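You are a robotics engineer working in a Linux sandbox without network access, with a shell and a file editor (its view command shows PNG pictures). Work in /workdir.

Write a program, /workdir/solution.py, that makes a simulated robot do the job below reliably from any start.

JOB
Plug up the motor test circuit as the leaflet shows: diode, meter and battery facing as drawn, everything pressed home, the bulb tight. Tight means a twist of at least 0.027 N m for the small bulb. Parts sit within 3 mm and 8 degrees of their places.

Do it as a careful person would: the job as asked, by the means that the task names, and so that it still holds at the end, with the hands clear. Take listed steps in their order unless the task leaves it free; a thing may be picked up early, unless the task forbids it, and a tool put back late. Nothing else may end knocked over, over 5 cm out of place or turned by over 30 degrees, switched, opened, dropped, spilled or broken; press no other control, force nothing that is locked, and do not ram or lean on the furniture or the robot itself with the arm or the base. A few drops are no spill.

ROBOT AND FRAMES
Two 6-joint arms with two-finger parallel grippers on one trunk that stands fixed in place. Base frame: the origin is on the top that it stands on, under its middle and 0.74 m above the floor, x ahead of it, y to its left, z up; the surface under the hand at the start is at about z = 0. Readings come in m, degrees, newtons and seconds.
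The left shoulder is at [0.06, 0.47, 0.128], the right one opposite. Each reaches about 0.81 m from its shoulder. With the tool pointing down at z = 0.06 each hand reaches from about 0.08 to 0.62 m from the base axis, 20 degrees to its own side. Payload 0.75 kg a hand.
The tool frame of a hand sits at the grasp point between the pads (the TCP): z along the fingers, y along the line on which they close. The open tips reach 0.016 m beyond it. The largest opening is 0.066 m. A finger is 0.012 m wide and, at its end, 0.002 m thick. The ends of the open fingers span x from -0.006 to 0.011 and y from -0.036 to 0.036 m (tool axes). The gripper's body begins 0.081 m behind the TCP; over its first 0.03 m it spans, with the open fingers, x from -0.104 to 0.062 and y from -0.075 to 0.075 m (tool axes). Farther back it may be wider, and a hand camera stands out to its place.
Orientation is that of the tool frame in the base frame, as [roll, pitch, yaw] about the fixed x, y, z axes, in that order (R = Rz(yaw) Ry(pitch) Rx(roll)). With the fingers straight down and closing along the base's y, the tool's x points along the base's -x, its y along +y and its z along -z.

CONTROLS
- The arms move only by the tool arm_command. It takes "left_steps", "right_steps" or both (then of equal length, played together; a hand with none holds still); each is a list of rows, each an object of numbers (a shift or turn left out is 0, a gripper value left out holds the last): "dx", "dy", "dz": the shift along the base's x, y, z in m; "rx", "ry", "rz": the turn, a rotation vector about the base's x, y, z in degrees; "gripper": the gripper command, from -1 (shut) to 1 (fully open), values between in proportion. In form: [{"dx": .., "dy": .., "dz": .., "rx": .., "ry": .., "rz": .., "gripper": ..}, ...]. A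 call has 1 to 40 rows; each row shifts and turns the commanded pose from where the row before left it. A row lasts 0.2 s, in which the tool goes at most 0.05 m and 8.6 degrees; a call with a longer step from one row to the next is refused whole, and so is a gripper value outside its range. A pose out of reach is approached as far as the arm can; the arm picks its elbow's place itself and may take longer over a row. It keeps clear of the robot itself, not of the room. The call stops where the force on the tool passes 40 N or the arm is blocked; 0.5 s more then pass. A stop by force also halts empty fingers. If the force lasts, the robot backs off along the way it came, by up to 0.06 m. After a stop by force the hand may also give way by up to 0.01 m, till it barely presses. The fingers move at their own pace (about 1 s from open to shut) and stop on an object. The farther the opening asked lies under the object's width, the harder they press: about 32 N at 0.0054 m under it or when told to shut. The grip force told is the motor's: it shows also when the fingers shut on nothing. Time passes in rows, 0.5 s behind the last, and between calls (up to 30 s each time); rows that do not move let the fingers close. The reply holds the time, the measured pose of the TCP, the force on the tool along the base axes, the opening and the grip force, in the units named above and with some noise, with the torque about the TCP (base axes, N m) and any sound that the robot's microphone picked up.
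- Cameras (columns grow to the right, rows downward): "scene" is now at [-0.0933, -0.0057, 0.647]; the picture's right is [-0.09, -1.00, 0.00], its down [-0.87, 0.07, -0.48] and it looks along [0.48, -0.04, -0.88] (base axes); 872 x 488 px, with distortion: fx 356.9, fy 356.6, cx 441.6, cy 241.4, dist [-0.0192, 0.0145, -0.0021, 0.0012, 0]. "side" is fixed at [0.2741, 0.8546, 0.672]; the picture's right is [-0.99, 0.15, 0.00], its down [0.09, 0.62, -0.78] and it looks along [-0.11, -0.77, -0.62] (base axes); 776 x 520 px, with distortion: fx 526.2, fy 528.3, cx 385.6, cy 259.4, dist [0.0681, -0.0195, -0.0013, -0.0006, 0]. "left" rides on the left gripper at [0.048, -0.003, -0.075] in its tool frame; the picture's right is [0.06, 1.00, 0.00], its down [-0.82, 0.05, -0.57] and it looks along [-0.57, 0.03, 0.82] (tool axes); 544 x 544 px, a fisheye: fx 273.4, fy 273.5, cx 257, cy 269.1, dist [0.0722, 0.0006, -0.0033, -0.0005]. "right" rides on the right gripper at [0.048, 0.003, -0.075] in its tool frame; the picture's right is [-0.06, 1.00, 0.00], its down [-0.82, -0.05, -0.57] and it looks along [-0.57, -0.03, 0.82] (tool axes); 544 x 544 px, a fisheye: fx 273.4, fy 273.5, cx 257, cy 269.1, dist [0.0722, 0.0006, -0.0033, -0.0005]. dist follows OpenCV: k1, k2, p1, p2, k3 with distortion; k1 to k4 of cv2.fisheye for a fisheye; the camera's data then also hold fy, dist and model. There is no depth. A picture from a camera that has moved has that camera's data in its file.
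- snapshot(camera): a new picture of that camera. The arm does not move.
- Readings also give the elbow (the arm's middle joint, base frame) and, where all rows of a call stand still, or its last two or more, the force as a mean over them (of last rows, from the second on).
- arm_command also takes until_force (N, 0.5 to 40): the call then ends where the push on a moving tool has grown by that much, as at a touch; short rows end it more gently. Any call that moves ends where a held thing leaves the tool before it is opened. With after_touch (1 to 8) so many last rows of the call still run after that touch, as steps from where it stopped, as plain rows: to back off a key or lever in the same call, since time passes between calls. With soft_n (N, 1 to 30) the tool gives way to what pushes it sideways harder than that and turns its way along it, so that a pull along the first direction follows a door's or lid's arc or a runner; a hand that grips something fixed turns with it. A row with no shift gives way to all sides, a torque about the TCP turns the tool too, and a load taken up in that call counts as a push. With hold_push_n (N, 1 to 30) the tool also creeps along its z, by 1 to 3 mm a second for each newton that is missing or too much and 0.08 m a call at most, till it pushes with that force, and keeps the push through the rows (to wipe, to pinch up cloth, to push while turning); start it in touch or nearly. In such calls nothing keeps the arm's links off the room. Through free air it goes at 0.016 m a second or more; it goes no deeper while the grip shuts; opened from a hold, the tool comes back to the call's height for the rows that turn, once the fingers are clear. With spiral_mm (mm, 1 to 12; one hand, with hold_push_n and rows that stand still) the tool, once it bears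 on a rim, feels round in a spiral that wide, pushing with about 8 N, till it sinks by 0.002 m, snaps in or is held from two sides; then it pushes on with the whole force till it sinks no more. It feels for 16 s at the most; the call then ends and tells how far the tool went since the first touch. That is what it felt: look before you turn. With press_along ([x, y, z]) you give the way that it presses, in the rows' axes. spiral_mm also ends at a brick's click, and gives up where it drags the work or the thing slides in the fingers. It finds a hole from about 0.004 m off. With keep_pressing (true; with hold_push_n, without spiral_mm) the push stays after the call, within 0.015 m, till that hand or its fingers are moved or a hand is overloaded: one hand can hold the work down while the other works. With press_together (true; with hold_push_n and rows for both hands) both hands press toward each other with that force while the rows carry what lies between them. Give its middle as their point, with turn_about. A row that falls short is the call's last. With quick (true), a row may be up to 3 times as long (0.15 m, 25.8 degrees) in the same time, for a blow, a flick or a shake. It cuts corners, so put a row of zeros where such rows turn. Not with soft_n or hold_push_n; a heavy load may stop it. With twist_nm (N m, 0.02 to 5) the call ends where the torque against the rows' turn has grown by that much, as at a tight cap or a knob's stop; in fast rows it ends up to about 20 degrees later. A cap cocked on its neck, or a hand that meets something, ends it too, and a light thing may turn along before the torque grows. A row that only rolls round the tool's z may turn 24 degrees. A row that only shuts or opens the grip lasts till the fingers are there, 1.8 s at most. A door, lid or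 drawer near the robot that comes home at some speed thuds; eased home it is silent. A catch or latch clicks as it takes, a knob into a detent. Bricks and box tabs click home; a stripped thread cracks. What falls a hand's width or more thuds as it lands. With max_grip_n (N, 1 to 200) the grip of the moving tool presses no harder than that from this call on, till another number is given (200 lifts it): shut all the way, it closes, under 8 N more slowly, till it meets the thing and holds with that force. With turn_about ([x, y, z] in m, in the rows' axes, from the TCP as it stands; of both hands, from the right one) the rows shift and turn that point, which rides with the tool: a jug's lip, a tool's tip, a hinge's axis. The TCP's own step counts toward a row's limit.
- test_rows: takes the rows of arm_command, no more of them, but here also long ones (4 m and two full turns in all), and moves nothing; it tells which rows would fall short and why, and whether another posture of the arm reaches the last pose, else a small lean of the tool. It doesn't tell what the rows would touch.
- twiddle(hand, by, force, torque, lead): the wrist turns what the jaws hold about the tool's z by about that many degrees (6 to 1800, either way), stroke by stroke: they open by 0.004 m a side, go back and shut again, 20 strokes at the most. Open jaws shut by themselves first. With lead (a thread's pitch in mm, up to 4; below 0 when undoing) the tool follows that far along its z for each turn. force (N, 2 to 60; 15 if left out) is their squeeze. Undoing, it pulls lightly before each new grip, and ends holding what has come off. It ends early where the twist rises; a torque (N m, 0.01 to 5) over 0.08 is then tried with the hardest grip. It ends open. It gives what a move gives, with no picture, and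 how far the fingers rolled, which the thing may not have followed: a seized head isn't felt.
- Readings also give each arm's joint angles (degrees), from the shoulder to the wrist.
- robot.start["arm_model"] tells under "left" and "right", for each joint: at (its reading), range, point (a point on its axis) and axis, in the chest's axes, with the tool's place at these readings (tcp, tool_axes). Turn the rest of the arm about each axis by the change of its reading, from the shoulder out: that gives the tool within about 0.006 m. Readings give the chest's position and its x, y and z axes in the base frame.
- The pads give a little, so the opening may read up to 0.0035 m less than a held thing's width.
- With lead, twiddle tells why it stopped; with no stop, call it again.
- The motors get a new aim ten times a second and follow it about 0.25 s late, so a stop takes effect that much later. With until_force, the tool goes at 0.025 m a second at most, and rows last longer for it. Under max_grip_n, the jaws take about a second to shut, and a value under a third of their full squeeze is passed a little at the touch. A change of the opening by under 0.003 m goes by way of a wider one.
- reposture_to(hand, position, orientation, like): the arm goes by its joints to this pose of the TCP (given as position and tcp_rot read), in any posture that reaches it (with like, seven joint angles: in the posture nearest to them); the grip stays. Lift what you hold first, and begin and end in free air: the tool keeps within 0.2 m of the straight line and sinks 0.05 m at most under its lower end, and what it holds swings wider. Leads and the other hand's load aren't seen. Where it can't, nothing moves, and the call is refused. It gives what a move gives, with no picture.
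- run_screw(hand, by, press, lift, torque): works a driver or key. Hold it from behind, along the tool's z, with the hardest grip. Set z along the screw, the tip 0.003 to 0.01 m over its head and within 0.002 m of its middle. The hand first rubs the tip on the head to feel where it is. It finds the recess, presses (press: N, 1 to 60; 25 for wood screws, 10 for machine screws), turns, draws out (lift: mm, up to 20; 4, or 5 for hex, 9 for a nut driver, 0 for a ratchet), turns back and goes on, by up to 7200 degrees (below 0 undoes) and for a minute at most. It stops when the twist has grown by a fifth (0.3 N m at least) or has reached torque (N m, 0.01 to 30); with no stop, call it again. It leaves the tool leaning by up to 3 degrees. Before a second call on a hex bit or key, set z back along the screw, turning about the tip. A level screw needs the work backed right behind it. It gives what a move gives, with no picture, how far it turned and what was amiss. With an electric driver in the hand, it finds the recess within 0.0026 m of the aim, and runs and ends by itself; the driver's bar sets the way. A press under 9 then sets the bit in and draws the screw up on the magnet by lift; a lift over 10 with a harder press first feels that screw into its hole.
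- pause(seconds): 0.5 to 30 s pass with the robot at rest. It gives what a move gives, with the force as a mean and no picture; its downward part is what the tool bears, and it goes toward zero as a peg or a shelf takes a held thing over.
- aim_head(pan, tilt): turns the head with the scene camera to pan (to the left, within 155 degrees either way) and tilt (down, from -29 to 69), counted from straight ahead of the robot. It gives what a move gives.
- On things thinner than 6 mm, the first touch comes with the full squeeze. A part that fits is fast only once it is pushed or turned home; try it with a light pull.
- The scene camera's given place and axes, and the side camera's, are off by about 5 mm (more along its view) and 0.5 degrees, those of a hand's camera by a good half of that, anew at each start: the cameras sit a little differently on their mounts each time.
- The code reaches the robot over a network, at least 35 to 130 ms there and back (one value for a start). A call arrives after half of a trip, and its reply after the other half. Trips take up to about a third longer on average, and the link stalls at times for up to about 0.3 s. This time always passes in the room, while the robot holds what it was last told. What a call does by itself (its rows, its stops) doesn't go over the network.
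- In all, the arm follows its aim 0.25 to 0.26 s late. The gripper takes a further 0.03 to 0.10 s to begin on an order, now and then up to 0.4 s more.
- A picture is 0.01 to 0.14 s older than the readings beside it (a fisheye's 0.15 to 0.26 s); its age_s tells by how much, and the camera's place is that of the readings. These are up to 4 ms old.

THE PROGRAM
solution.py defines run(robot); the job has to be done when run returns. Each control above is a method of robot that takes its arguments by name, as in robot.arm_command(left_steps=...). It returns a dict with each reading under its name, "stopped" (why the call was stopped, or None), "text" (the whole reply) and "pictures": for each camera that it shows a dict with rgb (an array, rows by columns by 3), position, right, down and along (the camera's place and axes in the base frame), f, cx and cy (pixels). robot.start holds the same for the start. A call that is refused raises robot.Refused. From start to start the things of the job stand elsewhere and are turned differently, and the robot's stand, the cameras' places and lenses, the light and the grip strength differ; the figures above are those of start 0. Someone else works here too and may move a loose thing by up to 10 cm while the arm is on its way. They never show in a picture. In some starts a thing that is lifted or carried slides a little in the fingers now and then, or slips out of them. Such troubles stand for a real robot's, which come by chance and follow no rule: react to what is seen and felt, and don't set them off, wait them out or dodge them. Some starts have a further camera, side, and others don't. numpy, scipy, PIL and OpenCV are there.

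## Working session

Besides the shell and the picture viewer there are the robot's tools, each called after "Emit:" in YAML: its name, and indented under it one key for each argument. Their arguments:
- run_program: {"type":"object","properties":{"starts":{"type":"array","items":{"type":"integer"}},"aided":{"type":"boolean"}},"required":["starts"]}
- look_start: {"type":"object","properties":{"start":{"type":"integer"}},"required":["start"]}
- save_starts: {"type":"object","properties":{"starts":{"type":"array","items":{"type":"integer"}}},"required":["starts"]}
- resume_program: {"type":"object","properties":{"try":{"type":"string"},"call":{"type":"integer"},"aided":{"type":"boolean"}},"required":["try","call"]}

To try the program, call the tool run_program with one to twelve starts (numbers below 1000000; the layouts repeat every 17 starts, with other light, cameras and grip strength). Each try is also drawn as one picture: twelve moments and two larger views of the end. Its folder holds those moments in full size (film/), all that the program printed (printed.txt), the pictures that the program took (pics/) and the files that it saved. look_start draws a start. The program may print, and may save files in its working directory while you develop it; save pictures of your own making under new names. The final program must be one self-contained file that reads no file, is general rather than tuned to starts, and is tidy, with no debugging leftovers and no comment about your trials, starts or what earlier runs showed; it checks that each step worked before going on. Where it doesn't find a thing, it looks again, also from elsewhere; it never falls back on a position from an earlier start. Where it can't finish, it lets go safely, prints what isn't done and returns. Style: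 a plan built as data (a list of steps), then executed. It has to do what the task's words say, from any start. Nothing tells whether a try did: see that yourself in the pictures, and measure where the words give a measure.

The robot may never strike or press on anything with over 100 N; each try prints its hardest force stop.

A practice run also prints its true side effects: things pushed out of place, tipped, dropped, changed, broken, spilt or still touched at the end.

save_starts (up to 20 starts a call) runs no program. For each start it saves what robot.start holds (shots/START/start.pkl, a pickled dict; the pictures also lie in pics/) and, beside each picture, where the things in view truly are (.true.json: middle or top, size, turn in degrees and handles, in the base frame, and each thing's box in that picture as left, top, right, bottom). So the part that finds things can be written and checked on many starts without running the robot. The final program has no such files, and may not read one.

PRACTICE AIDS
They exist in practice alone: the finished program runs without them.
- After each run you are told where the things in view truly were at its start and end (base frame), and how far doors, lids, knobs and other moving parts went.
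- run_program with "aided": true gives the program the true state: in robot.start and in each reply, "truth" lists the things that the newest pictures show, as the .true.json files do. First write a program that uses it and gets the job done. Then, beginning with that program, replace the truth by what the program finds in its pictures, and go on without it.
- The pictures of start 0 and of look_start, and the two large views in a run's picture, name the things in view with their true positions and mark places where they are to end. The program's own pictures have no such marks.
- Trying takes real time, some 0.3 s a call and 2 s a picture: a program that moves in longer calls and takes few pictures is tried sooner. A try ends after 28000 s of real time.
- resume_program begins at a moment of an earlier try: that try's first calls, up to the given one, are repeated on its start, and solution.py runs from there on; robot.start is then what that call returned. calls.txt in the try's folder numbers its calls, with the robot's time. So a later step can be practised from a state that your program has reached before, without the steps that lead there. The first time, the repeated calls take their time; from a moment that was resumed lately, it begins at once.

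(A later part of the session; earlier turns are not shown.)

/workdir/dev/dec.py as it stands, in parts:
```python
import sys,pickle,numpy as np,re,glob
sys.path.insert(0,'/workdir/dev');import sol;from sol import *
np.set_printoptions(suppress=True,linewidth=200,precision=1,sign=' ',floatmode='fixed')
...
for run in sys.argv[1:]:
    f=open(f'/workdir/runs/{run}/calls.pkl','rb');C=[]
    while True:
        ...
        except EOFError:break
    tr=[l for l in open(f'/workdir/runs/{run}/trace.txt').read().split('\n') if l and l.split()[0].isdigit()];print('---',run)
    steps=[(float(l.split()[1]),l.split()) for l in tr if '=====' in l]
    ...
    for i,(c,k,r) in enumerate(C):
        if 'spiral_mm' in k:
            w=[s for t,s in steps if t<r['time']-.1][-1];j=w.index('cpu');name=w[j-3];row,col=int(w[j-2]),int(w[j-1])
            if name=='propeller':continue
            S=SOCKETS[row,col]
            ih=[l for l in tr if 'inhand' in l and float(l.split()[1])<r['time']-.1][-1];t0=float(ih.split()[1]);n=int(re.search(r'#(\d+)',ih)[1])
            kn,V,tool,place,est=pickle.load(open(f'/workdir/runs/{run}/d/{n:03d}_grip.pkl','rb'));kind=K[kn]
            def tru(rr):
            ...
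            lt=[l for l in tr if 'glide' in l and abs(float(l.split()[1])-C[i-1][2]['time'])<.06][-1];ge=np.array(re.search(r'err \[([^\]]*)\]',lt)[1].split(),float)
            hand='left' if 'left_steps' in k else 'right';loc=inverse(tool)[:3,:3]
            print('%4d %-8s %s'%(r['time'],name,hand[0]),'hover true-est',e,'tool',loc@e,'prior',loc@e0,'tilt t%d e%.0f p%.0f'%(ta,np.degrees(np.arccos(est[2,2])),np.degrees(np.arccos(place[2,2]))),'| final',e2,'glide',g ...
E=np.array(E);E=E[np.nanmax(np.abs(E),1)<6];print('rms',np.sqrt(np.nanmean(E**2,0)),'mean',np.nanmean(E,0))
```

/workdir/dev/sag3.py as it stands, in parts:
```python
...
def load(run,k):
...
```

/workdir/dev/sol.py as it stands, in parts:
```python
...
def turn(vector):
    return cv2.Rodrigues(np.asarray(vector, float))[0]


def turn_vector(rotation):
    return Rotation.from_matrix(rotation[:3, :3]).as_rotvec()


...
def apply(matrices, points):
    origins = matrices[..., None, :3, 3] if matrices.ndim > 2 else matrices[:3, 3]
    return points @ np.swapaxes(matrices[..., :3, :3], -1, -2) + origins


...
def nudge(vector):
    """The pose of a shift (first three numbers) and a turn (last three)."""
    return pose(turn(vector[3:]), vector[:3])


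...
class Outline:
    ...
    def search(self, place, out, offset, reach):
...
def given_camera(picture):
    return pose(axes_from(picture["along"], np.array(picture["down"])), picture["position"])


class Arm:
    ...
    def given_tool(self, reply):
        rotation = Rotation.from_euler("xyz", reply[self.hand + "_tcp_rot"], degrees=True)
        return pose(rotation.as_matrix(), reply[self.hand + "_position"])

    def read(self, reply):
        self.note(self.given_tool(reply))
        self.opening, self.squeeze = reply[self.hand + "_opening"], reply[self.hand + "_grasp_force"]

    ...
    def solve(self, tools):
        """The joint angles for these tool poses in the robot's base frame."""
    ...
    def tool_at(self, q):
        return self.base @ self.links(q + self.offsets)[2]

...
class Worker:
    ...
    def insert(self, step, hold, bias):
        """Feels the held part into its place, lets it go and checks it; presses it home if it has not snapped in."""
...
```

```bash
cd /workdir; cat > dev/dec2.py <<'E'
import sys,pickle,numpy as np,re,glob
sys.path.insert(0,'/workdir/dev');import sol;from sol import *
np.set_printoptions(suppress=True,linewidth=200,precision=1,sign=' ',floatmode='fixed')
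K={k.name:k for k in KINDS};D=[]
for run in sys.argv[1:]:
    f=open(f'/workdir/runs/{run}/calls.pkl','rb');C=[]
    while True:
        try:C.append(pickle.load(f))
        except EOFError:break
    ck=pickle.load(open(sorted(glob.glob(f'/workdir/runs/{run}/c/*.pkl'))[0],'rb'));A={}
    for a in ck['arms']:x=object.__new__(Arm);x.__dict__.update(a);A[x.hand]=x
    tr=[l for l in open(f'/workdir/runs/{run}/trace.txt').read().split('\n') if l and l.split()[0].isdigit()]
    steps=[(float(l.split()[1]),l.split()) for l in tr if '=====' in l]
    Bs=np.array([t['centre'] for c,k,r in C for t in r.get('truth') or [] if 'board' in t['name']]);B=Bs.mean(0)
    for i,(c,k,r) in enumerate(C):
        if 'spiral_mm' in k:
            w=[s for t,s in steps if t<r['time']-.1][-1];j=w.index('cpu');name=w[j-3];row,col=int(w[j-2]),int(w[j-1])
            if name=='propeller':continue
            S=SOCKETS[row,col];hand='left' if 'left_steps' in k else 'right';arm=A[hand]
            ih=[l for l in tr if 'inhand' in l and float(l.split()[1])<r['time']-.1][-1];t0=float(ih.split()[1]);n=int(re.search(r'#(\d+)',ih)[1])
            kn,V,tool,place,est=pickle.load(open(f'/workdir/runs/{run}/d/{n:03d}_grip.pkl','rb'));kind=K[kn];load=inverse(tool)@est
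            def tru(rr):
                P=[t for t in rr.get('truth') or [] if name in t['name'] and ('holder' in t['name'])==(name=='holder') and ('knob' in t['name'])==(name=='knob')]
                if not P:return np.full(3,np.nan)
                t=min(P,key=lambda t:np.linalg.norm(t['centre'][:2]-B[:2]-S[:2]));return np.array(t['centre'])-[B[0],B[1],0]
            mid=(kind.body.corners.max(0)+kind.body.corners.min(0))/2
            h=max(j for j in range(i) if C[j][2]['time']<=t0+.06);out=[]
            for j in range(h-1,i):
                q=arm.solve(arm.given_tool(C[j][2]));P=apply(arm.tool_at(q)@load,mid);out.append((q,P,tru(C[j][2])))
            q0,P0,T0=out[1];print('%4d %-8s %s'%(r['time'],name,hand[0]),'came',np.degrees(q0-out[0][0]).round().astype(int),'dq',np.degrees(out[-1][0]-q0),'resid',*[((T-P)-(T0-P0))*1000 for q,P,T in out[2:5]],'bias',(apply(est,mid)-P0)*1000)
E
python3 dev/dec2.py 020_start{2,4} | cut -c1-220; python3 - <<'E'
import pickle,glob,numpy as np
np.set_printoptions(suppress=True,precision=1)
for k in (1,2,3,4):
  for a in pickle.load(open(sorted(glob.glob(f'/workdir/runs/020_start{k}/c/*.pkl'))[0],'rb'))['arms']:print(k,a['hand'],np.degrees(a['offsets']))
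E
```

```text
 360 link     r came [  3  16 -26 -98   3 -13] dq [ 0.8  2.1  1.0 -1.4 -1.9  1.0] resid [ 0.3  0.8 -0.4] [ 0.5  0.8 -0.5] [ 0.3  0.0  0.3] bias [ 0.5  0.4  0.3]
 420 link     r came [ 12  35 -41 -34  10 137] dq [-0.0  0.6  3.6  0.7 -3.9 -0.6] resid [ 0.1 -0.1 -0.4] [ 0.0  0.3  0.1] [-0.2 -0.4  0.2] bias [ 1.1  0.9 -0.3]
 480 link     l came [ -2  49 -61  -8  38 119] dq [ 0.9  3.3 -1.7 -2.1  0.6  1.2] resid [ 0.2  0.5 -0.6] [ 0.6  0.5 -0.2] [ 1.0 -0.3 -0.7] bias [ 2.3 -0.5 -0.2]
 551 link     r came [ 14  25 -19 -50  38 -33] dq [ 0.5  3.1 -0.3 -1.5 -0.9  1.0] resid [-0.0 -0.7 -0.1] [-0.4  0.1 -0.3] [-0.5 -0.8 -0.2] bias [ 0.9  1.0  0.2]
 561 link     r came [-1 -2  0  2  5  0] dq [ 1.2  2.7 -0.4 -1.7 -1.2  1.4] resid [ 0.6 -0.1 -0.0] [ 0.6  0.1 -0.0] [-0.2  0.3 -0.1] bias [ 1.0  0.8  0.3]
 611 diode    r came [  48   46  -63    0   20 -133] dq [-0.1  1.2  2.4 -0.0 -3.3 -0.2] resid [-0.1 -0.5  0.8] [-0.2 -0.1  0.2] [-0.1 -0.4  0.6] bias [ 0.9  2.4 -0.1]
 671 resistor l came [  1  34 -45 -20  34 127] dq [ 0.1  0.6  3.8  0.2 -4.3 -0.1] resid [-0.1 -0.6  0.4] [-0.4 -0.2  0.3] [ 0.0 -0.0  0.1] bias [ 1.6 -0.6 -0.0]
 703 meter    l came [ 32  25 -42   0  16  83] dq [ 0.4  0.3  3.5 -0.8 -4.3  0.2] resid [-0.6  0.4 -0.0] [-0.0 -0.7 -0.3] [-0.1  0.3  0.6] bias [ 0.9  0.2 -0.2]
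 823 holder   r came [ 10  49 -61 -78  54 169] dq [ 0.5  4.3 -3.4 -0.3  2.5 -0.2] resid [ 0.4  0.2 -0.2] [-0.2 -0.6  0.0] [ 0.2  0.3 -0.1] bias [ 0.2  1.4  0.0]
 868 bulb     l came [ 21   8 -20   1  12  56] dq [-0.1  2.3  1.0  0.3 -3.0 -0.5] resid [ 0.2  0.7  0.8] [-0.1  0.7 -0.0] [ 0.5 -0.2  0.2] bias [ 1.8  0.3 -0.6]
1053 control  l came [ -8  36 -46  41  20  26] dq [-0.2  0.5  3.0  1.2 -3.3 -1.4] resid [-0.4 -0.5 -0.8] [ 0.2  0.2 -0.4] [ 0.2 -0.4 -0.5] bias [ 2.3  0.5 -1.6]
1089 fuse     l came [ 45  44 -67   4  24 -15] dq [-0.1  1.8  1.4  0.5 -2.1 -0.6] resid [ 0.0 -0.3  0.6] [-0.1 -0.6  0.3] [ 0.3 -0.6  0.1] bias [ 2.1 -2.5 -0.5]
1129 knob     r came [  12  -45   72  -15   -3 -174] dq [-0.8  1.0  1.5  0.9 -2.5 -0.4] resid [ 0.1  0.0  0.5] [-0.1  0.2 -0.1] [ 0.5  0.1  0.3] bias [ 0.6  1.1 -0.3]
1188 motor    l came [ -7  25 -32 -12  42 103] dq [ 0.5  0.2  3.5 -0.5 -4.9 -0.2] resid [ 0.1  0.0 -0.2] [ 0.6  0.3 -0.4] [ 0.5  0.1  0.0] bias [ 0.5 -0.8 -0.3]
 320 link     r came [ -4  17 -14 -48  18 126] dq [ 0.1  1.0  2.2  0.5 -3.9  0.1] resid [ 0.2  0.3  0.1] [ 0.7  0.2  0.3] [ 0.0 -0.1  0.0] bias [ 0.7  0.4  0.3]
 382 link     r came [ 11  36 -43 -35  13 134] dq [-0.0 -1.3  7.3  2.6 -9.5 -1.4] resid [ 0.7 -0.2 -0.3] [ 0.4  0.4 -0.6] [ 0.5 -0.3 -0.4] bias [ 1.0  0.2 -0.4]
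 422 link     r came [ 2  2  3  0 -6 -9] dq [-0.4  2.2  0.8  1.0 -2.0 -0.4] resid [ 0.6 -0.2 -0.0] [ 0.2 -0.5  0.2] [ 0.3 -0.1 -0.5] bias [ 0.8  0.4  0.1]
 457 link     r came [113   6 -16 -95  -7  68] dq [ 0.0  2.3  1.8 -3.4 -2.0  5.1] resid [-0.1 -0.3 -0.4] [ 0.6 -0.9 -0.3] [ 0.3 -1.1  0.1] bias [ 0.4  1.2  0.2]
 522 diode    l came [ -3  38 -42 -14  35 118] dq [ 0.1  1.0  2.0  0.6 -2.6 -0.3] resid [-0.1 -0.9  0.4] [ 0.2 -0.4  0.2] [ 0.4 -0.7 -0.0] bias [ 1.4 -0.2  0.9]
 596 resistor l came [  2  37 -40 -21  30 126] dq [ 0.3  0.3  4.6 -0.5 -5.1  0.3] resid [-0.3  0.0 -0.3] [-0.1 -0.0 -0.4] [-0.7  0.9 -0.4] bias [ 0.8 -0.6  0.0]
 629 meter    l came [ -27   46  -65    1   19 -130] dq [ 0.1  1.1  2.4 -0.0 -4.0  0.0] resid [-0.4 -0.3  0.3] [-0.9 -1.0 -0.1] [-0.3 -0.9  0.6] bias [ 0.9 -0.5 -0.3]
 685 holder   r came [  5  35 -38 -12  40 105] dq [ 0.0  2.5 -0.1  0.6 -0.8  0.1] resid [-0.3 -0.4  0.4] [-0.5 -0.4  0.2] [ 0.4 -0.1  0.0] bias [ 1.2  0.5  0.3]
 730 bulb     l came [-16  48 -79   2  33 -26] dq [-0.4 -1.4  5.9  0.5 -6.0 -0.7] resid [-0.1  0.1 -0.9] [ 0.5 -0.1 -0.1] [ 0.7  0.5 -0.5] bias [ 0.8  0.2  1.0]
 884 control  r came [ 23  29 -34  34  39   0] dq [-0.2  2.2  1.1  0.3 -2.9 -1.5] resid [ 0.1 -0.8 -0.2] [ 0.0 -0.0  0.5] [-0.2 -0.1 -0.4] bias [ 0.6  1.4  0.0]
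 926 fuse     l came [  34   36  -53    1   15 -131] dq [-0.2  0.7  3.2  0.0 -4.2  0.0] resid [ 0.6  0.4 -0.1] [ 0.4  0.1 -0.3] [ 0.6 -0.6 -0.3] bias [ 0.6  0.3  0.0]
 964 knob     l came [ 66  36 -69 -28  11  70] dq [ 0.2  0.7  2.3  1.3 -3.4 -1.0] resid [ 0.1 -0.4 -0.4] [ 0.0 -0.5 -0.2] [-0.1  0.4  0.2] bias [ 2.4  0.1  0.3]
1012 knob     r came [ 21   9 -10 -40  10 -36] dq [-0.3  2.0  1.8 -0.4 -3.5  0.6] resid [ 0.3 -0.1 -0.5] [-0.0  0.3  0.6] [-0.0 -0.0 -0.1] bias [ 0.2  1.3  0.3]
1047 motor    r came [ -9  55 -80  -9  24 -19] dq [-0.1  1.8  1.3  0.4 -2.8 -0.1] resid [ 0.1  0.3 -0.6] [ 0.0  0.0 -0.7] [-0.1  0.5 -0.5] bias [ 0.0  0.1 -0.2]
1136 battery  l came [ 11  10   3 -36  27 139] dq [ 0.1  1.5  2.1 -0.6 -3.0  0.9] resid [-0.6  0.3  0.4] [ 0.3  0.7  0.4] [-0.1  0.5  0.1] bias [ 0.1 -1.1 -0.2]Traceback (most recent call last):
  File "<stdin>", line 4, in <module>
ModuleNotFoundError: No module named 'sol'
```

```bash
cd /workdir; awk '$2>=1070 && $2<=1090' runs/020_start2/trace.txt | cut -c1-180; grep -n "^57[5-9]\|^58[0-3]" runs/020_start2/calls.txt | cut -c1-200; ls runs/020_start2/pics | wc -l
```

```text
576 1073.8   follow left 3 q [  70.   35.   63.   -1.   83. -111.] err [0.3 0.3 5.4] [-0.4 -0.1  0.1]
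577 1073.8   registered 0 [-0. -0.  0.]
577 1073.8  inhand #123 fuse moved(tool) [ 0.2 -0.   1.9] [-0.5  0.9 -0.2] score 372 share 0.99 len 210
578 1075.6   glide left 11 err [-1.4  2.2 -7.2] [0.6 0.  0. ] dq [0.14, 0.13, 1.15, -0.2, -0.74, 0.17]
579 1076.4   glide left 3 err [-0.3  0.5 -0.9] [0.4 0.2 0. ] dq [-0.01, 0.24, -0.24, 0.04, 0.43, 0.05]
580 1077.2   glide left 3 err [ 1.3 -0.2  0.3] [-0.2 -0.   0.1] dq [-0.15, -0.05, 0.02, 0.06, -0.18, -0.05]
581 1078.0   glide left 1 err [-1.1 -0.3  0.4] [-0.  -0.2  0. ] dq [0.2, -0.1, 0.1, -0.19, -0.09, 0.24]
582 1078.9   glide left 1 err [-0.2  0.1  0.2] [-0.1 -0.1  0. ] dq [0.05, -0.16, 0.24, -0.07, -0.23, 0.07]
583 1089.1    ! arm_command ['the left tool went since the first touch: [-0.0039, 0.003, -0.0136]', 'heard: snap', 'stopped in row 1 (left hand): it sank and bears again, or is hel
583 1089.1   bear left 22 {'spiral_mm': 3} snap went [ -2.3   1.3 -17.2] [-1.9 -0.7 -0. ] open 34.8 part z 34.8
575:575 1069.9 s snapshot
576:576 1073.8 s arm_command
577:577 1073.9 s snapshot
578:578 1075.6 s arm_command
579:579 1076.4 s arm_command
580:580 1077.2 s arm_command
581:581 1078.0 s arm_command
582:582 1078.9 s arm_command
583:583 1089.1 s arm_command
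1278
```

```bash
cd /workdir; cat > /tmp/a.py <<'E'
import sys,pickle,numpy as np,json,glob,os
sys.path.insert(0,'/workdir/dev');import sol;from sol import *
np.set_printoptions(suppress=True,linewidth=200,precision=1,sign=' ',floatmode='fixed')
run='020_start2'
f=open(f'/workdir/runs/{run}/calls.pkl','rb');C=[]
while True:
    try:C.append(pickle.load(f))
    except EOFError:break
ck=pickle.load(open(sorted(glob.glob(f'/workdir/runs/{run}/c/*.pkl'))[0],'rb'));A={}
for a in ck['arms']:x=object.__new__(Arm);x.__dict__.update(a);A[x.hand]=x
fs=sorted(glob.glob(f'/workdir/runs/{run}/pics/*_left.json'),key=lambda p:int(os.path.basename(p).split('_')[0]))
print(json.load(open(fs[50])))
arm=A['left']
for c,k,r in C:
    if 1065<r['time']<1080:print(r['time'],r['left_position'],r['left_tcp_rot'],np.degrees(arm.solve(arm.given_tool(r))),r['left_joint angles'])
P=np.array([json.load(open(p))['position'] for p in fs])
r=[r for c,k,r in C if abs(r['time']-1073.8)<.06][0];cam=arm.given_tool(r)@arm.mount
for i in np.argsort(np.linalg.norm(P-cam[:3,3],axis=1))[:3]:
    j=json.load(open(fs[i]));T=given_camera(j)@inverse(arm.mount);print(fs[i],j.get('age_s'),T[:3,3]*1000,np.degrees(arm.solve(T)))
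E
python3 /tmp/a.py
```

```text
{'position': [0.2926, -0.1145, 0.1766], 'right': [-0.9983, -0.0432, -0.039], 'down': [-0.055, 0.9196, 0.3891], 'along': [0.0189, 0.3905, -0.9204], 'f': 273.4, 'cx': 257.0, 'cy': 269.1, 'fy': 273.5, 'dist': [0.0722, 0.0006, -0.0033, -0.0005], 'model': 'fisheye', 'age_s': 0.201}
1065.5 [0.3095, 0.367, 0.0387] [-179.2, -4.4, 56.3] [ 25.7  -3.6 133.7  -5.8  50.2 -94.2] [25.7, -3.6, 0.0, 133.7, -5.8, 50.3, -94.3]
1066.3 [0.3105, 0.3668, 0.035] [-179.3, -4.1, 56.2] [ 25.5  -3.0 133.8  -5.5  49.4 -94.7] [25.4, -2.9, 0.0, 133.9, -5.5, 49.3, -94.7]
1067.7 [0.311, 0.3664, 0.0345] [-179.5, -4.1, 56.2] [ 25.5  -2.9 133.9  -5.5  49.1 -94.7] [25.4, -2.8, 0.0, 133.9, -5.5, 49.0, -94.7]
1069.8 [0.3115, 0.3671, 0.0785] [-179.9, -4.3, 56.5] [ 25.4  -8.8 130.0  -5.0  58.3 -95.5] [25.4, -8.7, 0.0, 130.0, -5.1, 58.3, -95.4]
1073.8 [0.2397, -0.0143, 0.097] [-179.2, -0.4, -0.5] [  69.9   35.2   62.8   -0.7   82.6 -110.5] [69.9, 35.2, 0.0, 62.9, -0.7, 82.5, -110.5]
1075.6 [0.238, -0.0124, 0.0784] [-177.7, 0.6, -0.8] [  69.8   36.8   63.6   -0.3   81.9 -110.9] [69.9, 36.8, 0.0, 63.7, -0.3, 81.9, -110.9]
1076.4 [0.2391, -0.014, 0.0766] [-177.9, 0.8, -0.8] [  69.7   37.2   63.2   -0.0   81.8 -111.1] [69.7, 37.2, 0.0, 63.3, 0.0, 81.7, -111.1]
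1077.2 [0.2406, -0.0147, 0.0738] [-178.5, 0.6, -0.8] [  69.6   37.1   64.0    0.0   80.5 -111.3] [69.6, 37.1, 0.0, 64.0, 0.0, 80.4, -111.3]
1078.0 [0.2383, -0.0149, 0.0739] [-178.3, 0.4, -0.9] [  69.9   37.1   64.1   -0.2   80.6 -111.0] [69.9, 37.0, 0.0, 64.1, -0.2, 80.5, -111.0]
1078.9 [0.2391, -0.0145, 0.0737] [-178.4, 0.5, -0.9] [  69.8   37.0   64.2   -0.1   80.5 -111.1] [69.7, 37.1, 0.0, 64.1, -0.1, 80.5, -111.2]
/workdir/runs/020_start2/pics/630_left.json 0.202 [241.8 -16.8  96.5] [  69.8   36.0   61.6   -0.7   83.1 -110.6]
/workdir/runs/020_start2/pics/640_left.json 0.212 [242.9 -13.1 116.0] [  69.3   33.5   62.2   -0.1   83.5 -111.3]
/workdir/runs/020_start2/pics/579_left.json 0.195 [298.0 -14.0 102.4] [65.3 41.5 50.6 -3.9 89.0 65.2]
```

```bash
cd /workdir; cat > /tmp/b.py <<'E'
import sys,pickle,numpy as np,json,glob,os
sys.path.insert(0,'/workdir/dev');import sol;from sol import *
np.set_printoptions(suppress=True,linewidth=200,precision=1,sign=' ',floatmode='fixed')
run=sys.argv[1]
f=open(f'/workdir/runs/{run}/calls.pkl','rb');C=[]
while True:
    try:C.append(pickle.load(f))
    except EOFError:break
ck=pickle.load(open(sorted(glob.glob(f'/workdir/runs/{run}/c/*.pkl'))[0],'rb'));A={}
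for a in ck['arms']:x=object.__new__(Arm);x.__dict__.update(a);A[x.hand]=x
fs=sorted(glob.glob(f'/workdir/runs/{run}/pics/*.json'),key=lambda p:int(os.path.basename(p).split('_')[0]))
fs=[p for p in fs if not os.path.basename(p).startswith('000')]
L=[l.split() for l in open(f'/workdir/runs/{run}/calls.txt') if l[0].isdigit()]
sn=[float(l[1]) for l in L if l[3]=='snapshot'];print(len(sn),len(fs))
for t,p in list(zip(sn,fs))[int(sys.argv[2]):int(sys.argv[3])]:
    h=p.split('_')[-1][:-5]
    if h not in A:continue
    arm=A[h];prev=[x for x in C if x[2]['time']<=t+.02];c,k,r=prev[-1];j=json.load(open(p));q=arm.solve(given_camera(j)@inverse(arm.mount));q0=arm.solve(arm.given_tool(r));qq=arm.solve(arm.given_tool(prev[-2][2]))
    rows=k.get(h+'_steps',[]);print('%6.1f %s dt %.2f rows %2d'%(t,h[0],t-r['time'],len(rows)),'grip' if rows and 'gripper' in rows[-1] else '    ','came',np.degrees(q0-qq).round().astype(int),'then',np.degrees(q-q0),(arm.tool_at(q)-arm.tool_at(q0))[:3,3]*1000)
E
python3 /tmp/b.py 020_start4 5 85
```

```text
157 157
  25.9 l dt 0.10 rows 15      came [ 15  11 -23 -81  50 120] then [-0.0 -0.0  0.0 -0.1 -0.0  0.1] [ 0.3  0.1  0.3]
  28.7 l dt 0.10 rows 10      came [-24  17 -30  47  25   5] then [ 0.0 -0.0  0.0 -0.0  0.0  0.1] [-0.1  0.1  0.2]
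  31.0 l dt 0.10 rows  7      came [ -9 -28  36 -19 -23 -12] then [-0.0 -0.1  0.1 -0.0 -0.1  0.0] [-0.1  0.3 -0.0]
  32.9 l dt 0.00 rows  6      came [-20 -15  19   0  -4 -20] then [-0.1 -0.0  0.0  0.0  0.0 -0.0] [-0.1  0.4  0.1]
  35.1 l dt 0.10 rows  7      came [ 24 -21  20   0   1  24] then [ 0.1 -0.0  0.1 -0.0 -0.0  0.2] [-0.4 -0.0 -0.2]
  37.2 l dt 0.00 rows  7      came [ 23  28 -27   0   1  23] then [ 0.0 -0.0  0.0  0.0 -0.0  0.1] [-0.2  0.0 -0.0]
  40.2 l dt 0.00 rows 11      came [  3  12 -16  15   8 -58] then [-0.1 -0.0  0.0 -0.1  0.0 -0.1] [ 1.0  0.5 -0.2]
  47.0 r dt 0.10 rows 12      came [ 61  39 -19   0 -21  61] then [-0.0 -0.0  0.1  0.0 -0.1 -0.1] [-0.1 -0.1 -0.3]
  50.4 r dt 0.10 rows 13      came [  5  -1   7   1  -6 -76] then [-0.1  0.1 -0.1 -0.0  0.0 -0.2] [ 1.1  0.0 -0.3]
  53.6 r dt 0.10 rows 12      came [  0   5  -7  -1   2 -71] then [-0.0  0.3 -0.5 -0.1  0.2 -0.0] [ 1.1  1.1  0.0]
  57.0 r dt 0.10 rows 13      came [ -9 -20  37  64 -42   5] then [-0.1  0.3 -0.1  0.2 -0.0 -0.3] [ 1.2  0.6 -0.9]
  60.8 r dt 0.10 rows 15      came [ 21   7 -18 -91  37 134] then [-0.0  0.0 -0.1 -0.0  0.1 -0.0] [ 0.2 -0.0  0.1]
  63.8 r dt 0.00 rows 11      came [-27  18 -27  44  25  -5] then [-0.0 -0.0  0.0  0.0 -0.0 -0.0] [-0.0  0.1  0.1]
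  66.2 r dt 0.10 rows  7      came [-14 -22  22 -16 -18 -13] then [-0.0 -0.1  0.1 -0.1 -0.1 -0.0] [ 0.2 -0.4  0.0]
  68.1 r dt 0.00 rows  6      came [-25  -9  10  -1  -1 -25] then [-0.1 -0.0  0.1  0.0 -0.1 -0.1] [-0.1 -0.3 -0.2]
  70.3 r dt 0.10 rows  7      came [ 18 -29  23   0   6  18] then [ 0.1  0.0 -0.0 -0.0  0.0  0.0] [-0.0  0.2  0.1]
  72.4 r dt 0.10 rows  7      came [ 40  23 -17   0  -5  40] then [ 0.0 -0.1  0.1  0.0 -0.1 -0.0] [-0.3 -0.0 -0.3]
  75.4 r dt 0.10 rows 11      came [  5  12 -11  14   4 -57] then [-0.1  0.1 -0.0 -0.0 -0.0 -0.2] [ 1.0 -0.1 -0.5]
  86.0 l dt 0.10 rows 12      came [ 65  21  21  22 -27  56] then [ 0.1  0.0 -0.1 -0.0  0.1  0.1] [-0.3 -0.3  0.3]
  89.6 l dt 0.00 rows 15      came [ 36 -24  17 -34 -23  -8] then [-0.4 -0.0  0.1  0.0 -0.1 -0.3] [ 1.4  0.1 -0.2]
  95.3 r dt 0.10 rows 11      came [ 39  41  -5 -12 -13 -17] then [-0.1  0.1 -0.2 -0.0  0.0 -0.1] [ 0.7 -0.0 -0.1]
  98.4 r dt 0.10 rows 12      came [-23 -28  31  29 -35 -36] then [-0.0  0.2 -0.0  0.0 -0.1 -0.2] [ 0.7  0.0 -0.4]
 103.1 r dt 0.10 rows  7      came [ 25  11 -12   1   1  -4] then [-0.1  0.2 -0.1 -0.0 -0.1 -0.1] [ 1.2  0.0 -0.4]
 106.1 r dt 0.00 rows 12      came [ 22  26 -34 -32  38  33] then [-0.1  0.2 -0.3 -0.0  0.1 -0.1] [ 1.2  0.6 -0.2]
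 114.9 l dt 0.10 rows  7      came [-16  33 -33   6  -4 -19] then [-0.2  0.0  0.0  0.0 -0.1 -0.1] [ 1.1  0.2 -0.3]
 118.5 l dt 0.00 rows 15      came [-18  23 -32  28  38  35] then [ 0.0 -0.0  0.0 -0.1 -0.0  0.1] [-0.1  0.0  0.1]
 125.8 r dt 0.10 rows 11      came [ 56  11  30  27 -33  73] then [ 0.3 -0.0  0.0 -0.0 -0.1  0.2] [-0.8  0.4 -0.1]
 132.9 r dt 0.10 rows 13      came [ 48  -2  -1 -46  -3  38] then [ 0.0  0.1  0.1 -0.1 -0.1  0.1] [-0.0 -0.0 -0.6]
 139.4 r dt 0.10 rows  8      came [-24  -2  -1   6  11 -58] then [-0.1  0.0 -0.0 -0.0 -0.0 -0.1] [ 0.5 -0.1  0.1]
 143.7 r dt 0.10 rows 18      came [-35   2  -1  23   2  77] then [ 0.2  0.1 -0.1  0.1 -0.1  0.1] [-0.1  1.3 -0.0]
 149.2 l dt 0.00 rows  9      came [ 26  38  -1  20 -20  51] then [ 0.1 -0.1  0.1 -0.0 -0.1  0.1] [-0.4 -0.6 -0.1]
 152.5 l dt 0.10 rows 13      came [ 28 -24  26 -35 -31  13] then [ 0.0 -0.0  0.1 -0.1 -0.1  0.1] [-0.2  0.3 -0.5]
 160.1 r dt 0.10 rows  9      came [-18  20 -22 -17 -28 -11] then [ 0.1  0.0  0.1 -0.0 -0.2  0.1] [-0.0  1.1 -0.6]
 163.1 r dt 0.00 rows 12      came [-12  19 -27  22  33  41] then [ 0.2  0.0 -0.1 -0.0 -0.1  0.2] [ 0.4  1.3  0.2]
 174.3 l dt 0.00 rows 12      came [-18  15 -19  17  -3  32] then [ 0.2  0.1 -0.1 -0.1 -0.1  0.3] [ 0.0 -1.4 -0.0]
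 177.4 l dt 0.10 rows 12      came [ -8  23 -34  12  39  51] then [ 0.1  0.3 -0.5  0.1  0.3  0.2] [ 0.8 -1.9  0.2]
 185.6 r dt 0.10 rows 13      came [ 60 -14  20   1  -6  -1] then [ 0.2  0.1 -0.2 -0.0 -0.1  0.1] [-0.5  1.2  0.1]
 188.6 r dt 0.00 rows 12      came [ 16 -17  22 -25 -28 -34] then [ 0.1  0.1  0.0 -0.1 -0.2  0.1] [-0.2  0.6 -0.5]
 191.4 r dt 0.10 rows  4      came [ 0  3 -4  1  0  0] then [ 0.1  0.1  0.0 -0.1 -0.1  0.1] [-0.4  0.3 -0.4]
 194.4 r dt 0.00 rows 12      came [-15  18 -23  24  29  35] then [ 0.1  0.1 -0.2  0.1 -0.1  0.1] [-0.4  1.4 -0.0]
 198.6 l dt 0.00 rows 11      came [ 45 -31  43   3 -15  11] then [ 0.2  0.3 -0.3  0.0  0.0  0.2] [-0.5 -2.0  0.2]
 205.2 l dt 0.00 rows 12      came [ 23 -19  18 -27 -22 -26] then [ 0.1  0.2 -0.1 -0.1 -0.1  0.1] [-0.3 -0.9 -0.1]
 216.8 l dt 0.10 rows 11      came [-32  14 -12  -7   4  31] then [ 0.2  0.3 -0.2 -0.1 -0.1  0.3] [ 0.1 -2.0 -0.3]
 219.4 l dt 0.00 rows  9      came [-24  15 -18  33  21  -7] then [ 0.2  0.2 -0.3  0.0  0.0  0.3] [ 0.4 -2.0  0.1]
 225.3 r dt 0.20 rows 11      came [ 27  37   0 -17 -18 -29] then [-0.0  0.2 -0.2 -0.0  0.1 -0.1] [ 1.0  0.0 -0.1]
 228.5 r dt 0.00 rows 13      came [-24 -26  28  30 -34  -6] then [ 0.1  0.1  0.0 -0.1 -0.1  0.0] [ 0.2  0.0 -0.3]
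 233.1 r dt 0.10 rows  7      came [  1  15 -17   6   8 -31] then [ 0.1  0.2 -0.2 -0.1  0.0  0.1] [ 1.1  0.1 -0.3]
 236.3 r dt 0.00 rows 13      came [ 29  14 -15 -43  19  17] then [ 0.1  0.2 -0.2 -0.1  0.1  0.0] [ 0.9  0.5  0.0]
 243.4 r dt 0.00 rows 19      came [ 50 -14  14  30 -29 -52] then [-0.0  0.3 -0.3 -0.1  0.0 -0.0] [ 0.8  1.4 -0.1]
 246.5 r dt 0.10 rows 12      came [ 12  18 -25 -21  31 -40] then [ 0.1  0.3 -0.4 -0.1  0.1 -0.0] [-0.1  1.7 -0.2]
 253.2 l dt 0.10 rows  7      came [-23   9 -11   1   1   6] then [ 0.2  0.1 -0.3  0.1 -0.1  0.3] [ 1.2 -1.7  0.4]
 256.3 l dt 0.10 rows 12      came [ 15 -17  22 -25 -28 -34] then [ 0.2  0.1 -0.1 -0.0 -0.0  0.3] [-0.2 -1.5 -0.4]
 277.6 l dt 0.10 rows  1 grip came [ 0  0  0  0  0  0] then [-0.0  0.5 -0.8 -0.0  0.3 -0.0] [ 0.8 -1.8 -0.1]
 284.4 l dt 0.00 rows  7      came [ 0 -3 -4  0  7  0] then [-0.0  0.6 -1.0 -0.0  0.5  0.1] [ 0.7 -2.2  0.1]
 290.1 l dt 0.10 rows 24      came [ -9 -27  29  -2 -37 146] then [-0.2  0.1  0.0  0.1 -0.1 -0.2] [ 1.4  0.1 -0.5]
 295.0 r dt 0.10 rows  1 grip came [ 0  0  0  0  0  0] then [-0.0  0.0  0.1  0.0 -0.1 -0.1] [ 0.1 -0.0 -0.7]
 296.9 r dt 0.00 rows  6      came [ 2  3  2  4 -5 -4] then [-0.0  0.1  0.1  0.0 -0.0 -0.2] [ 0.2 -0.1 -0.7]
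 305.2 r dt 0.10 rows  0      came [ 0  0  0  0  0  0] then [-0.0  0.0  0.1  0.1 -0.1 -0.3] [ 0.1 -0.0 -0.7]
 313.6 r dt 0.10 rows 19      came [ -4  17 -14 -48  18 126] then [ 0.2  0.1 -0.1 -0.0  0.0  0.1] [-0.2  1.2  0.1]
 324.1 r dt 0.10 rows  6      came [ 0 -4 -6  0  9  0] then [ 0.1  0.1 -0.2 -0.0 -0.0  0.1] [ 0.0  1.3 -0.1]
 329.5 l dt 0.00 rows  1 grip came [ 0  0  0  0  0  0] then [ 0.1  0.1 -0.1 -0.0  0.1  0.1] [-0.2 -0.4  0.1]
 337.0 l dt 0.10 rows  7      came [ 0 -5 -4  0  9  0] then [ 0.1  0.1 -0.1 -0.0  0.0  0.2] [-0.1 -0.6 -0.0]
 344.9 l dt 0.10 rows 18      came [ 24  10 -25   5 -29 -76] then [-0.2  0.2 -0.2  0.2  0.0 -0.3] [ 1.7 -0.6 -0.6]
 349.7 r dt 0.10 rows  1 grip came [ 0  0  0  0  0  0] then [ 0.0  0.1  0.1  0.1 -0.1 -0.2] [ 0.1  0.2 -0.8]
 351.5 r dt 0.10 rows  5      came [ 2  2  2  2 -4 -3] then [ 0.0  0.0  0.1  0.0 -0.2 -0.2] [ 0.2  0.1 -0.7]
 360.1 r dt 0.00 rows  0      came [ 0  0  0  0  0  0] then [ 0.0  0.0  0.0 -0.0 -0.1 -0.2] [ 0.1  0.1 -0.6]
 368.6 r dt 0.10 rows 18      came [ 11  36 -43 -35  13 134] then [ 0.1  0.2 -0.4 -0.1  0.1  0.1] [-0.4  1.4 -0.1]
 385.5 r dt 0.10 rows  6      came [-1 -7  2  0  5  0] then [ 0.2  0.1 -0.2 -0.2 -0.1  0.2] [-0.5  1.2 -0.2]
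 392.1 r dt 0.10 rows  1 grip came [ 0  0  0  0  0  0] then [ 0.2  0.1 -0.0 -0.0 -0.1  0.3] [ 0.3  1.5 -0.3]
 401.5 r dt 0.10 rows  7      came [ 0 -4 -4  0  8  0] then [ 0.2 -0.1  0.1 -0.0 -0.2  0.2] [-0.1  1.4 -0.1]
 411.8 r dt 0.10 rows  4      came [ 2  2  3  0 -6 -9] then [ 0.1  0.3 -0.4 -0.2  0.1  0.1] [ 0.8  1.7  0.2]
 425.3 r dt 0.10 rows  6      came [ 0 -5 -5  0 10  0] then [ 0.1  0.3 -0.4 -0.1  0.1  0.1] [ 0.9  1.5 -0.1]
 431.8 r dt 0.10 rows  1 grip came [ 0  0  0  0  0  0] then [ 0.2  0.1 -0.1  0.0 -0.2 -0.0] [ 0.9  0.3 -0.6]
 439.0 r dt 0.10 rows  7      came [ 0 -7 -2 -3  6  7] then [ 0.1  0.2 -0.1  0.1 -0.1 -0.0] [ 1.1  0.3 -0.4]
 445.7 r dt 0.00 rows 29      came [113   6 -16 -95  -7  68] then [-0.1  0.3 -0.4 -0.0  0.1 -0.2] [ 0.8  1.4 -0.1]
 460.1 r dt 0.10 rows  6      came [ 6 -5 -2  5  7 -3] then [-0.0  0.3 -0.4 -0.1  0.2 -0.2] [ 0.4  1.7  0.2]
 468.5 r dt 0.10 rows  1 grip came [ 0  0  0  0  0  0] then [ 0.2  0.2 -0.3 -0.1  0.0  0.2] [ 1.1  1.5  0.1]
 476.3 r dt 0.10 rows  7      came [ 0 -5 -3  2  7 -3] then [ 0.2  0.3 -0.3 -0.2  0.1  0.3] [ 1.2  1.4 -0.1]
 484.2 r dt 0.10 rows 34      came [ 36 -25  10  71 -14 206] then [ 0.2  0.0  0.0  0.0 -0.2 -0.1] [-0.5  0.6 -0.1]
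```

```bash
cd /workdir; cat > /tmp/c.py <<'E'
import sys,pickle,numpy as np,json,glob,os
sys.path.insert(0,'/workdir/dev');import sol;from sol import *
np.set_printoptions(suppress=True,linewidth=200,precision=2,sign=' ',floatmode='fixed')
for run in sys.argv[1:]:
  f=open(f'/workdir/runs/{run}/calls.pkl','rb');C=[]
  while True:
    try:C.append(pickle.load(f))
    except EOFError:break
  ck=pickle.load(open(sorted(glob.glob(f'/workdir/runs/{run}/c/*.pkl'))[0],'rb'));A={}
  for a in ck['arms']:x=object.__new__(Arm);x.__dict__.update(a);A[x.hand]=x
  fs=sorted(glob.glob(f'/workdir/runs/{run}/pics/*.json'),key=lambda p:int(os.path.basename(p).split('_')[0]))
  fs=[p for p in fs if not os.path.basename(p).startswith('000')]
  L=[l.split() for l in open(f'/workdir/runs/{run}/calls.txt') if l[0].isdigit()]
  sn=[float(l[1]) for l in L if l[3]=='snapshot']
  for h in A:
    arm=A[h];T=[];P=[]
    for t,p in zip(sn,fs):
        if p.endswith(h+'.json'):
            r=[x for x in C if x[2]['time']<=t+.02][-1][2];T.append(arm.given_tool(r));P.append(given_camera(json.load(open(p))))
    T=np.array(T);P=np.array(P)
    def res(x):
        Q=T@arm.mount@nudge(x[:6]);Q=Q.copy();Q[:,:3,3]+=x[6:9];Q[:,:3,:3]=turn(x[9:])@Q[:,:3,:3]
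        return np.c_[(P-Q)[:,:3,3]*1000,[np.degrees(turn_vector(a@inverse(b)))*3 for a,b in zip(P,Q)]].ravel()
    x=least_squares(res,np.zeros(12),loss='soft_l1',f_scale=.2,x_scale=1e-3).x;R=res(x).reshape(-1,6)/[1,1,1,3,3,3]
    print(run,h,'n',len(T),'c',x[6:9]*1000,np.degrees(x[9:]),'rms before',res(0*x).reshape(-1,6).std(0)/[1,1,1,3,3,3],'after',R.std(0),'max',np.abs(R).max(0),'offs',np.degrees(arm.offsets))
E
python3 /tmp/c.py 020_start{1,2,3,4}
```

```text
020_start1 left n 53 c [ 0.19  1.34 -0.21] [ 0.07 -0.01 -0.02] rms before [ 0.85  1.04  0.37  0.06  0.06  0.05] after [ 0.19  0.16  0.17  0.04  0.04  0.04] max [ 0.47  0.41  0.50  0.12  0.17  0.17] offs [ 0.02 -0.02 -0.21 -0.03  0.16 -0.27]
020_start1 right n 41 c [-1.03 -0.42 -0.45] [ 0.06 -0.02 -0.02] rms before [ 0.67  0.60  0.41  0.05  0.03  0.04] after [ 0.17  0.17  0.17  0.04  0.03  0.04] max [ 0.44  0.47  0.29  0.10  0.06  0.12] offs [ 1.24 -0.15  0.16 -3.38  3.93  1.27]
020_start2 left n 292 c [ 1.17 -1.09 -0.21] [-0.02 -0.04  0.09] rms before [ 1.30  0.85  0.44  0.04  0.05  0.05] after [ 0.18  0.23  0.21  0.04  0.04  0.05] max [ 0.67  0.79  1.11  0.29  0.20  0.32] offs [-0.82 -0.23 -0.03  3.48 -0.51 -0.48]
020_start2 right n 313 c [ 0.29  1.28 -0.45] [-0.02 -0.04  0.08] rms before [ 0.82  0.93  0.37  0.04  0.04  0.05] after [ 0.19  0.21  0.20  0.04  0.04  0.05] max [ 0.69  0.83  0.87  0.17  0.15  0.22] offs [ 0.12 -0.52  0.51  0.07 -1.12  1.44]
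020_start3 left n 115 c [ 1.42 -0.19 -0.17] [ 0.01 -0.03 -0.02] rms before [ 1.18  1.10  0.64  0.05  0.06  0.04] after [ 0.16  0.16  0.15  0.03  0.03  0.04] max [ 0.44  0.41  0.64  0.08  0.16  0.09] offs [ 0.34 -0.02 -0.08 -0.37  0.01  0.75]
020_start3 right n 73 c [-0.38  1.12 -0.49] [ 0.01 -0.03 -0.02] rms before [ 0.70  0.61  0.53  0.05  0.06  0.05] after [ 0.19  0.14  0.16  0.03  0.03  0.04] max [ 0.64  0.38  0.46  0.08  0.07  0.11] offs [ 0.33 -0.24  0.23 -0.23  0.09  0.73]
020_start4 left n 70 c [ 0.69 -0.84  0.00] [-0.01 -0.06 -0.04] rms before [ 0.64  0.84  0.36  0.04  0.05  0.04] after [ 0.19  0.18  0.14  0.03  0.04  0.03] max [ 0.47  0.46  0.37  0.06  0.13  0.07] offs [-0.04 -0.19  0.01  0.75 -0.63  2.53]
020_start4 right n 85 c [ 0.35  0.81 -0.28] [-0.01 -0.06 -0.03] rms before [ 0.63  0.67  0.30  0.05  0.05  0.04] after [ 0.17  0.16  0.16  0.03  0.03  0.04] max [ 0.56  0.66  0.47  0.08  0.12  0.11] offs [ 0.34  0.12  0.01 -0.46  0.48  1.02]
```

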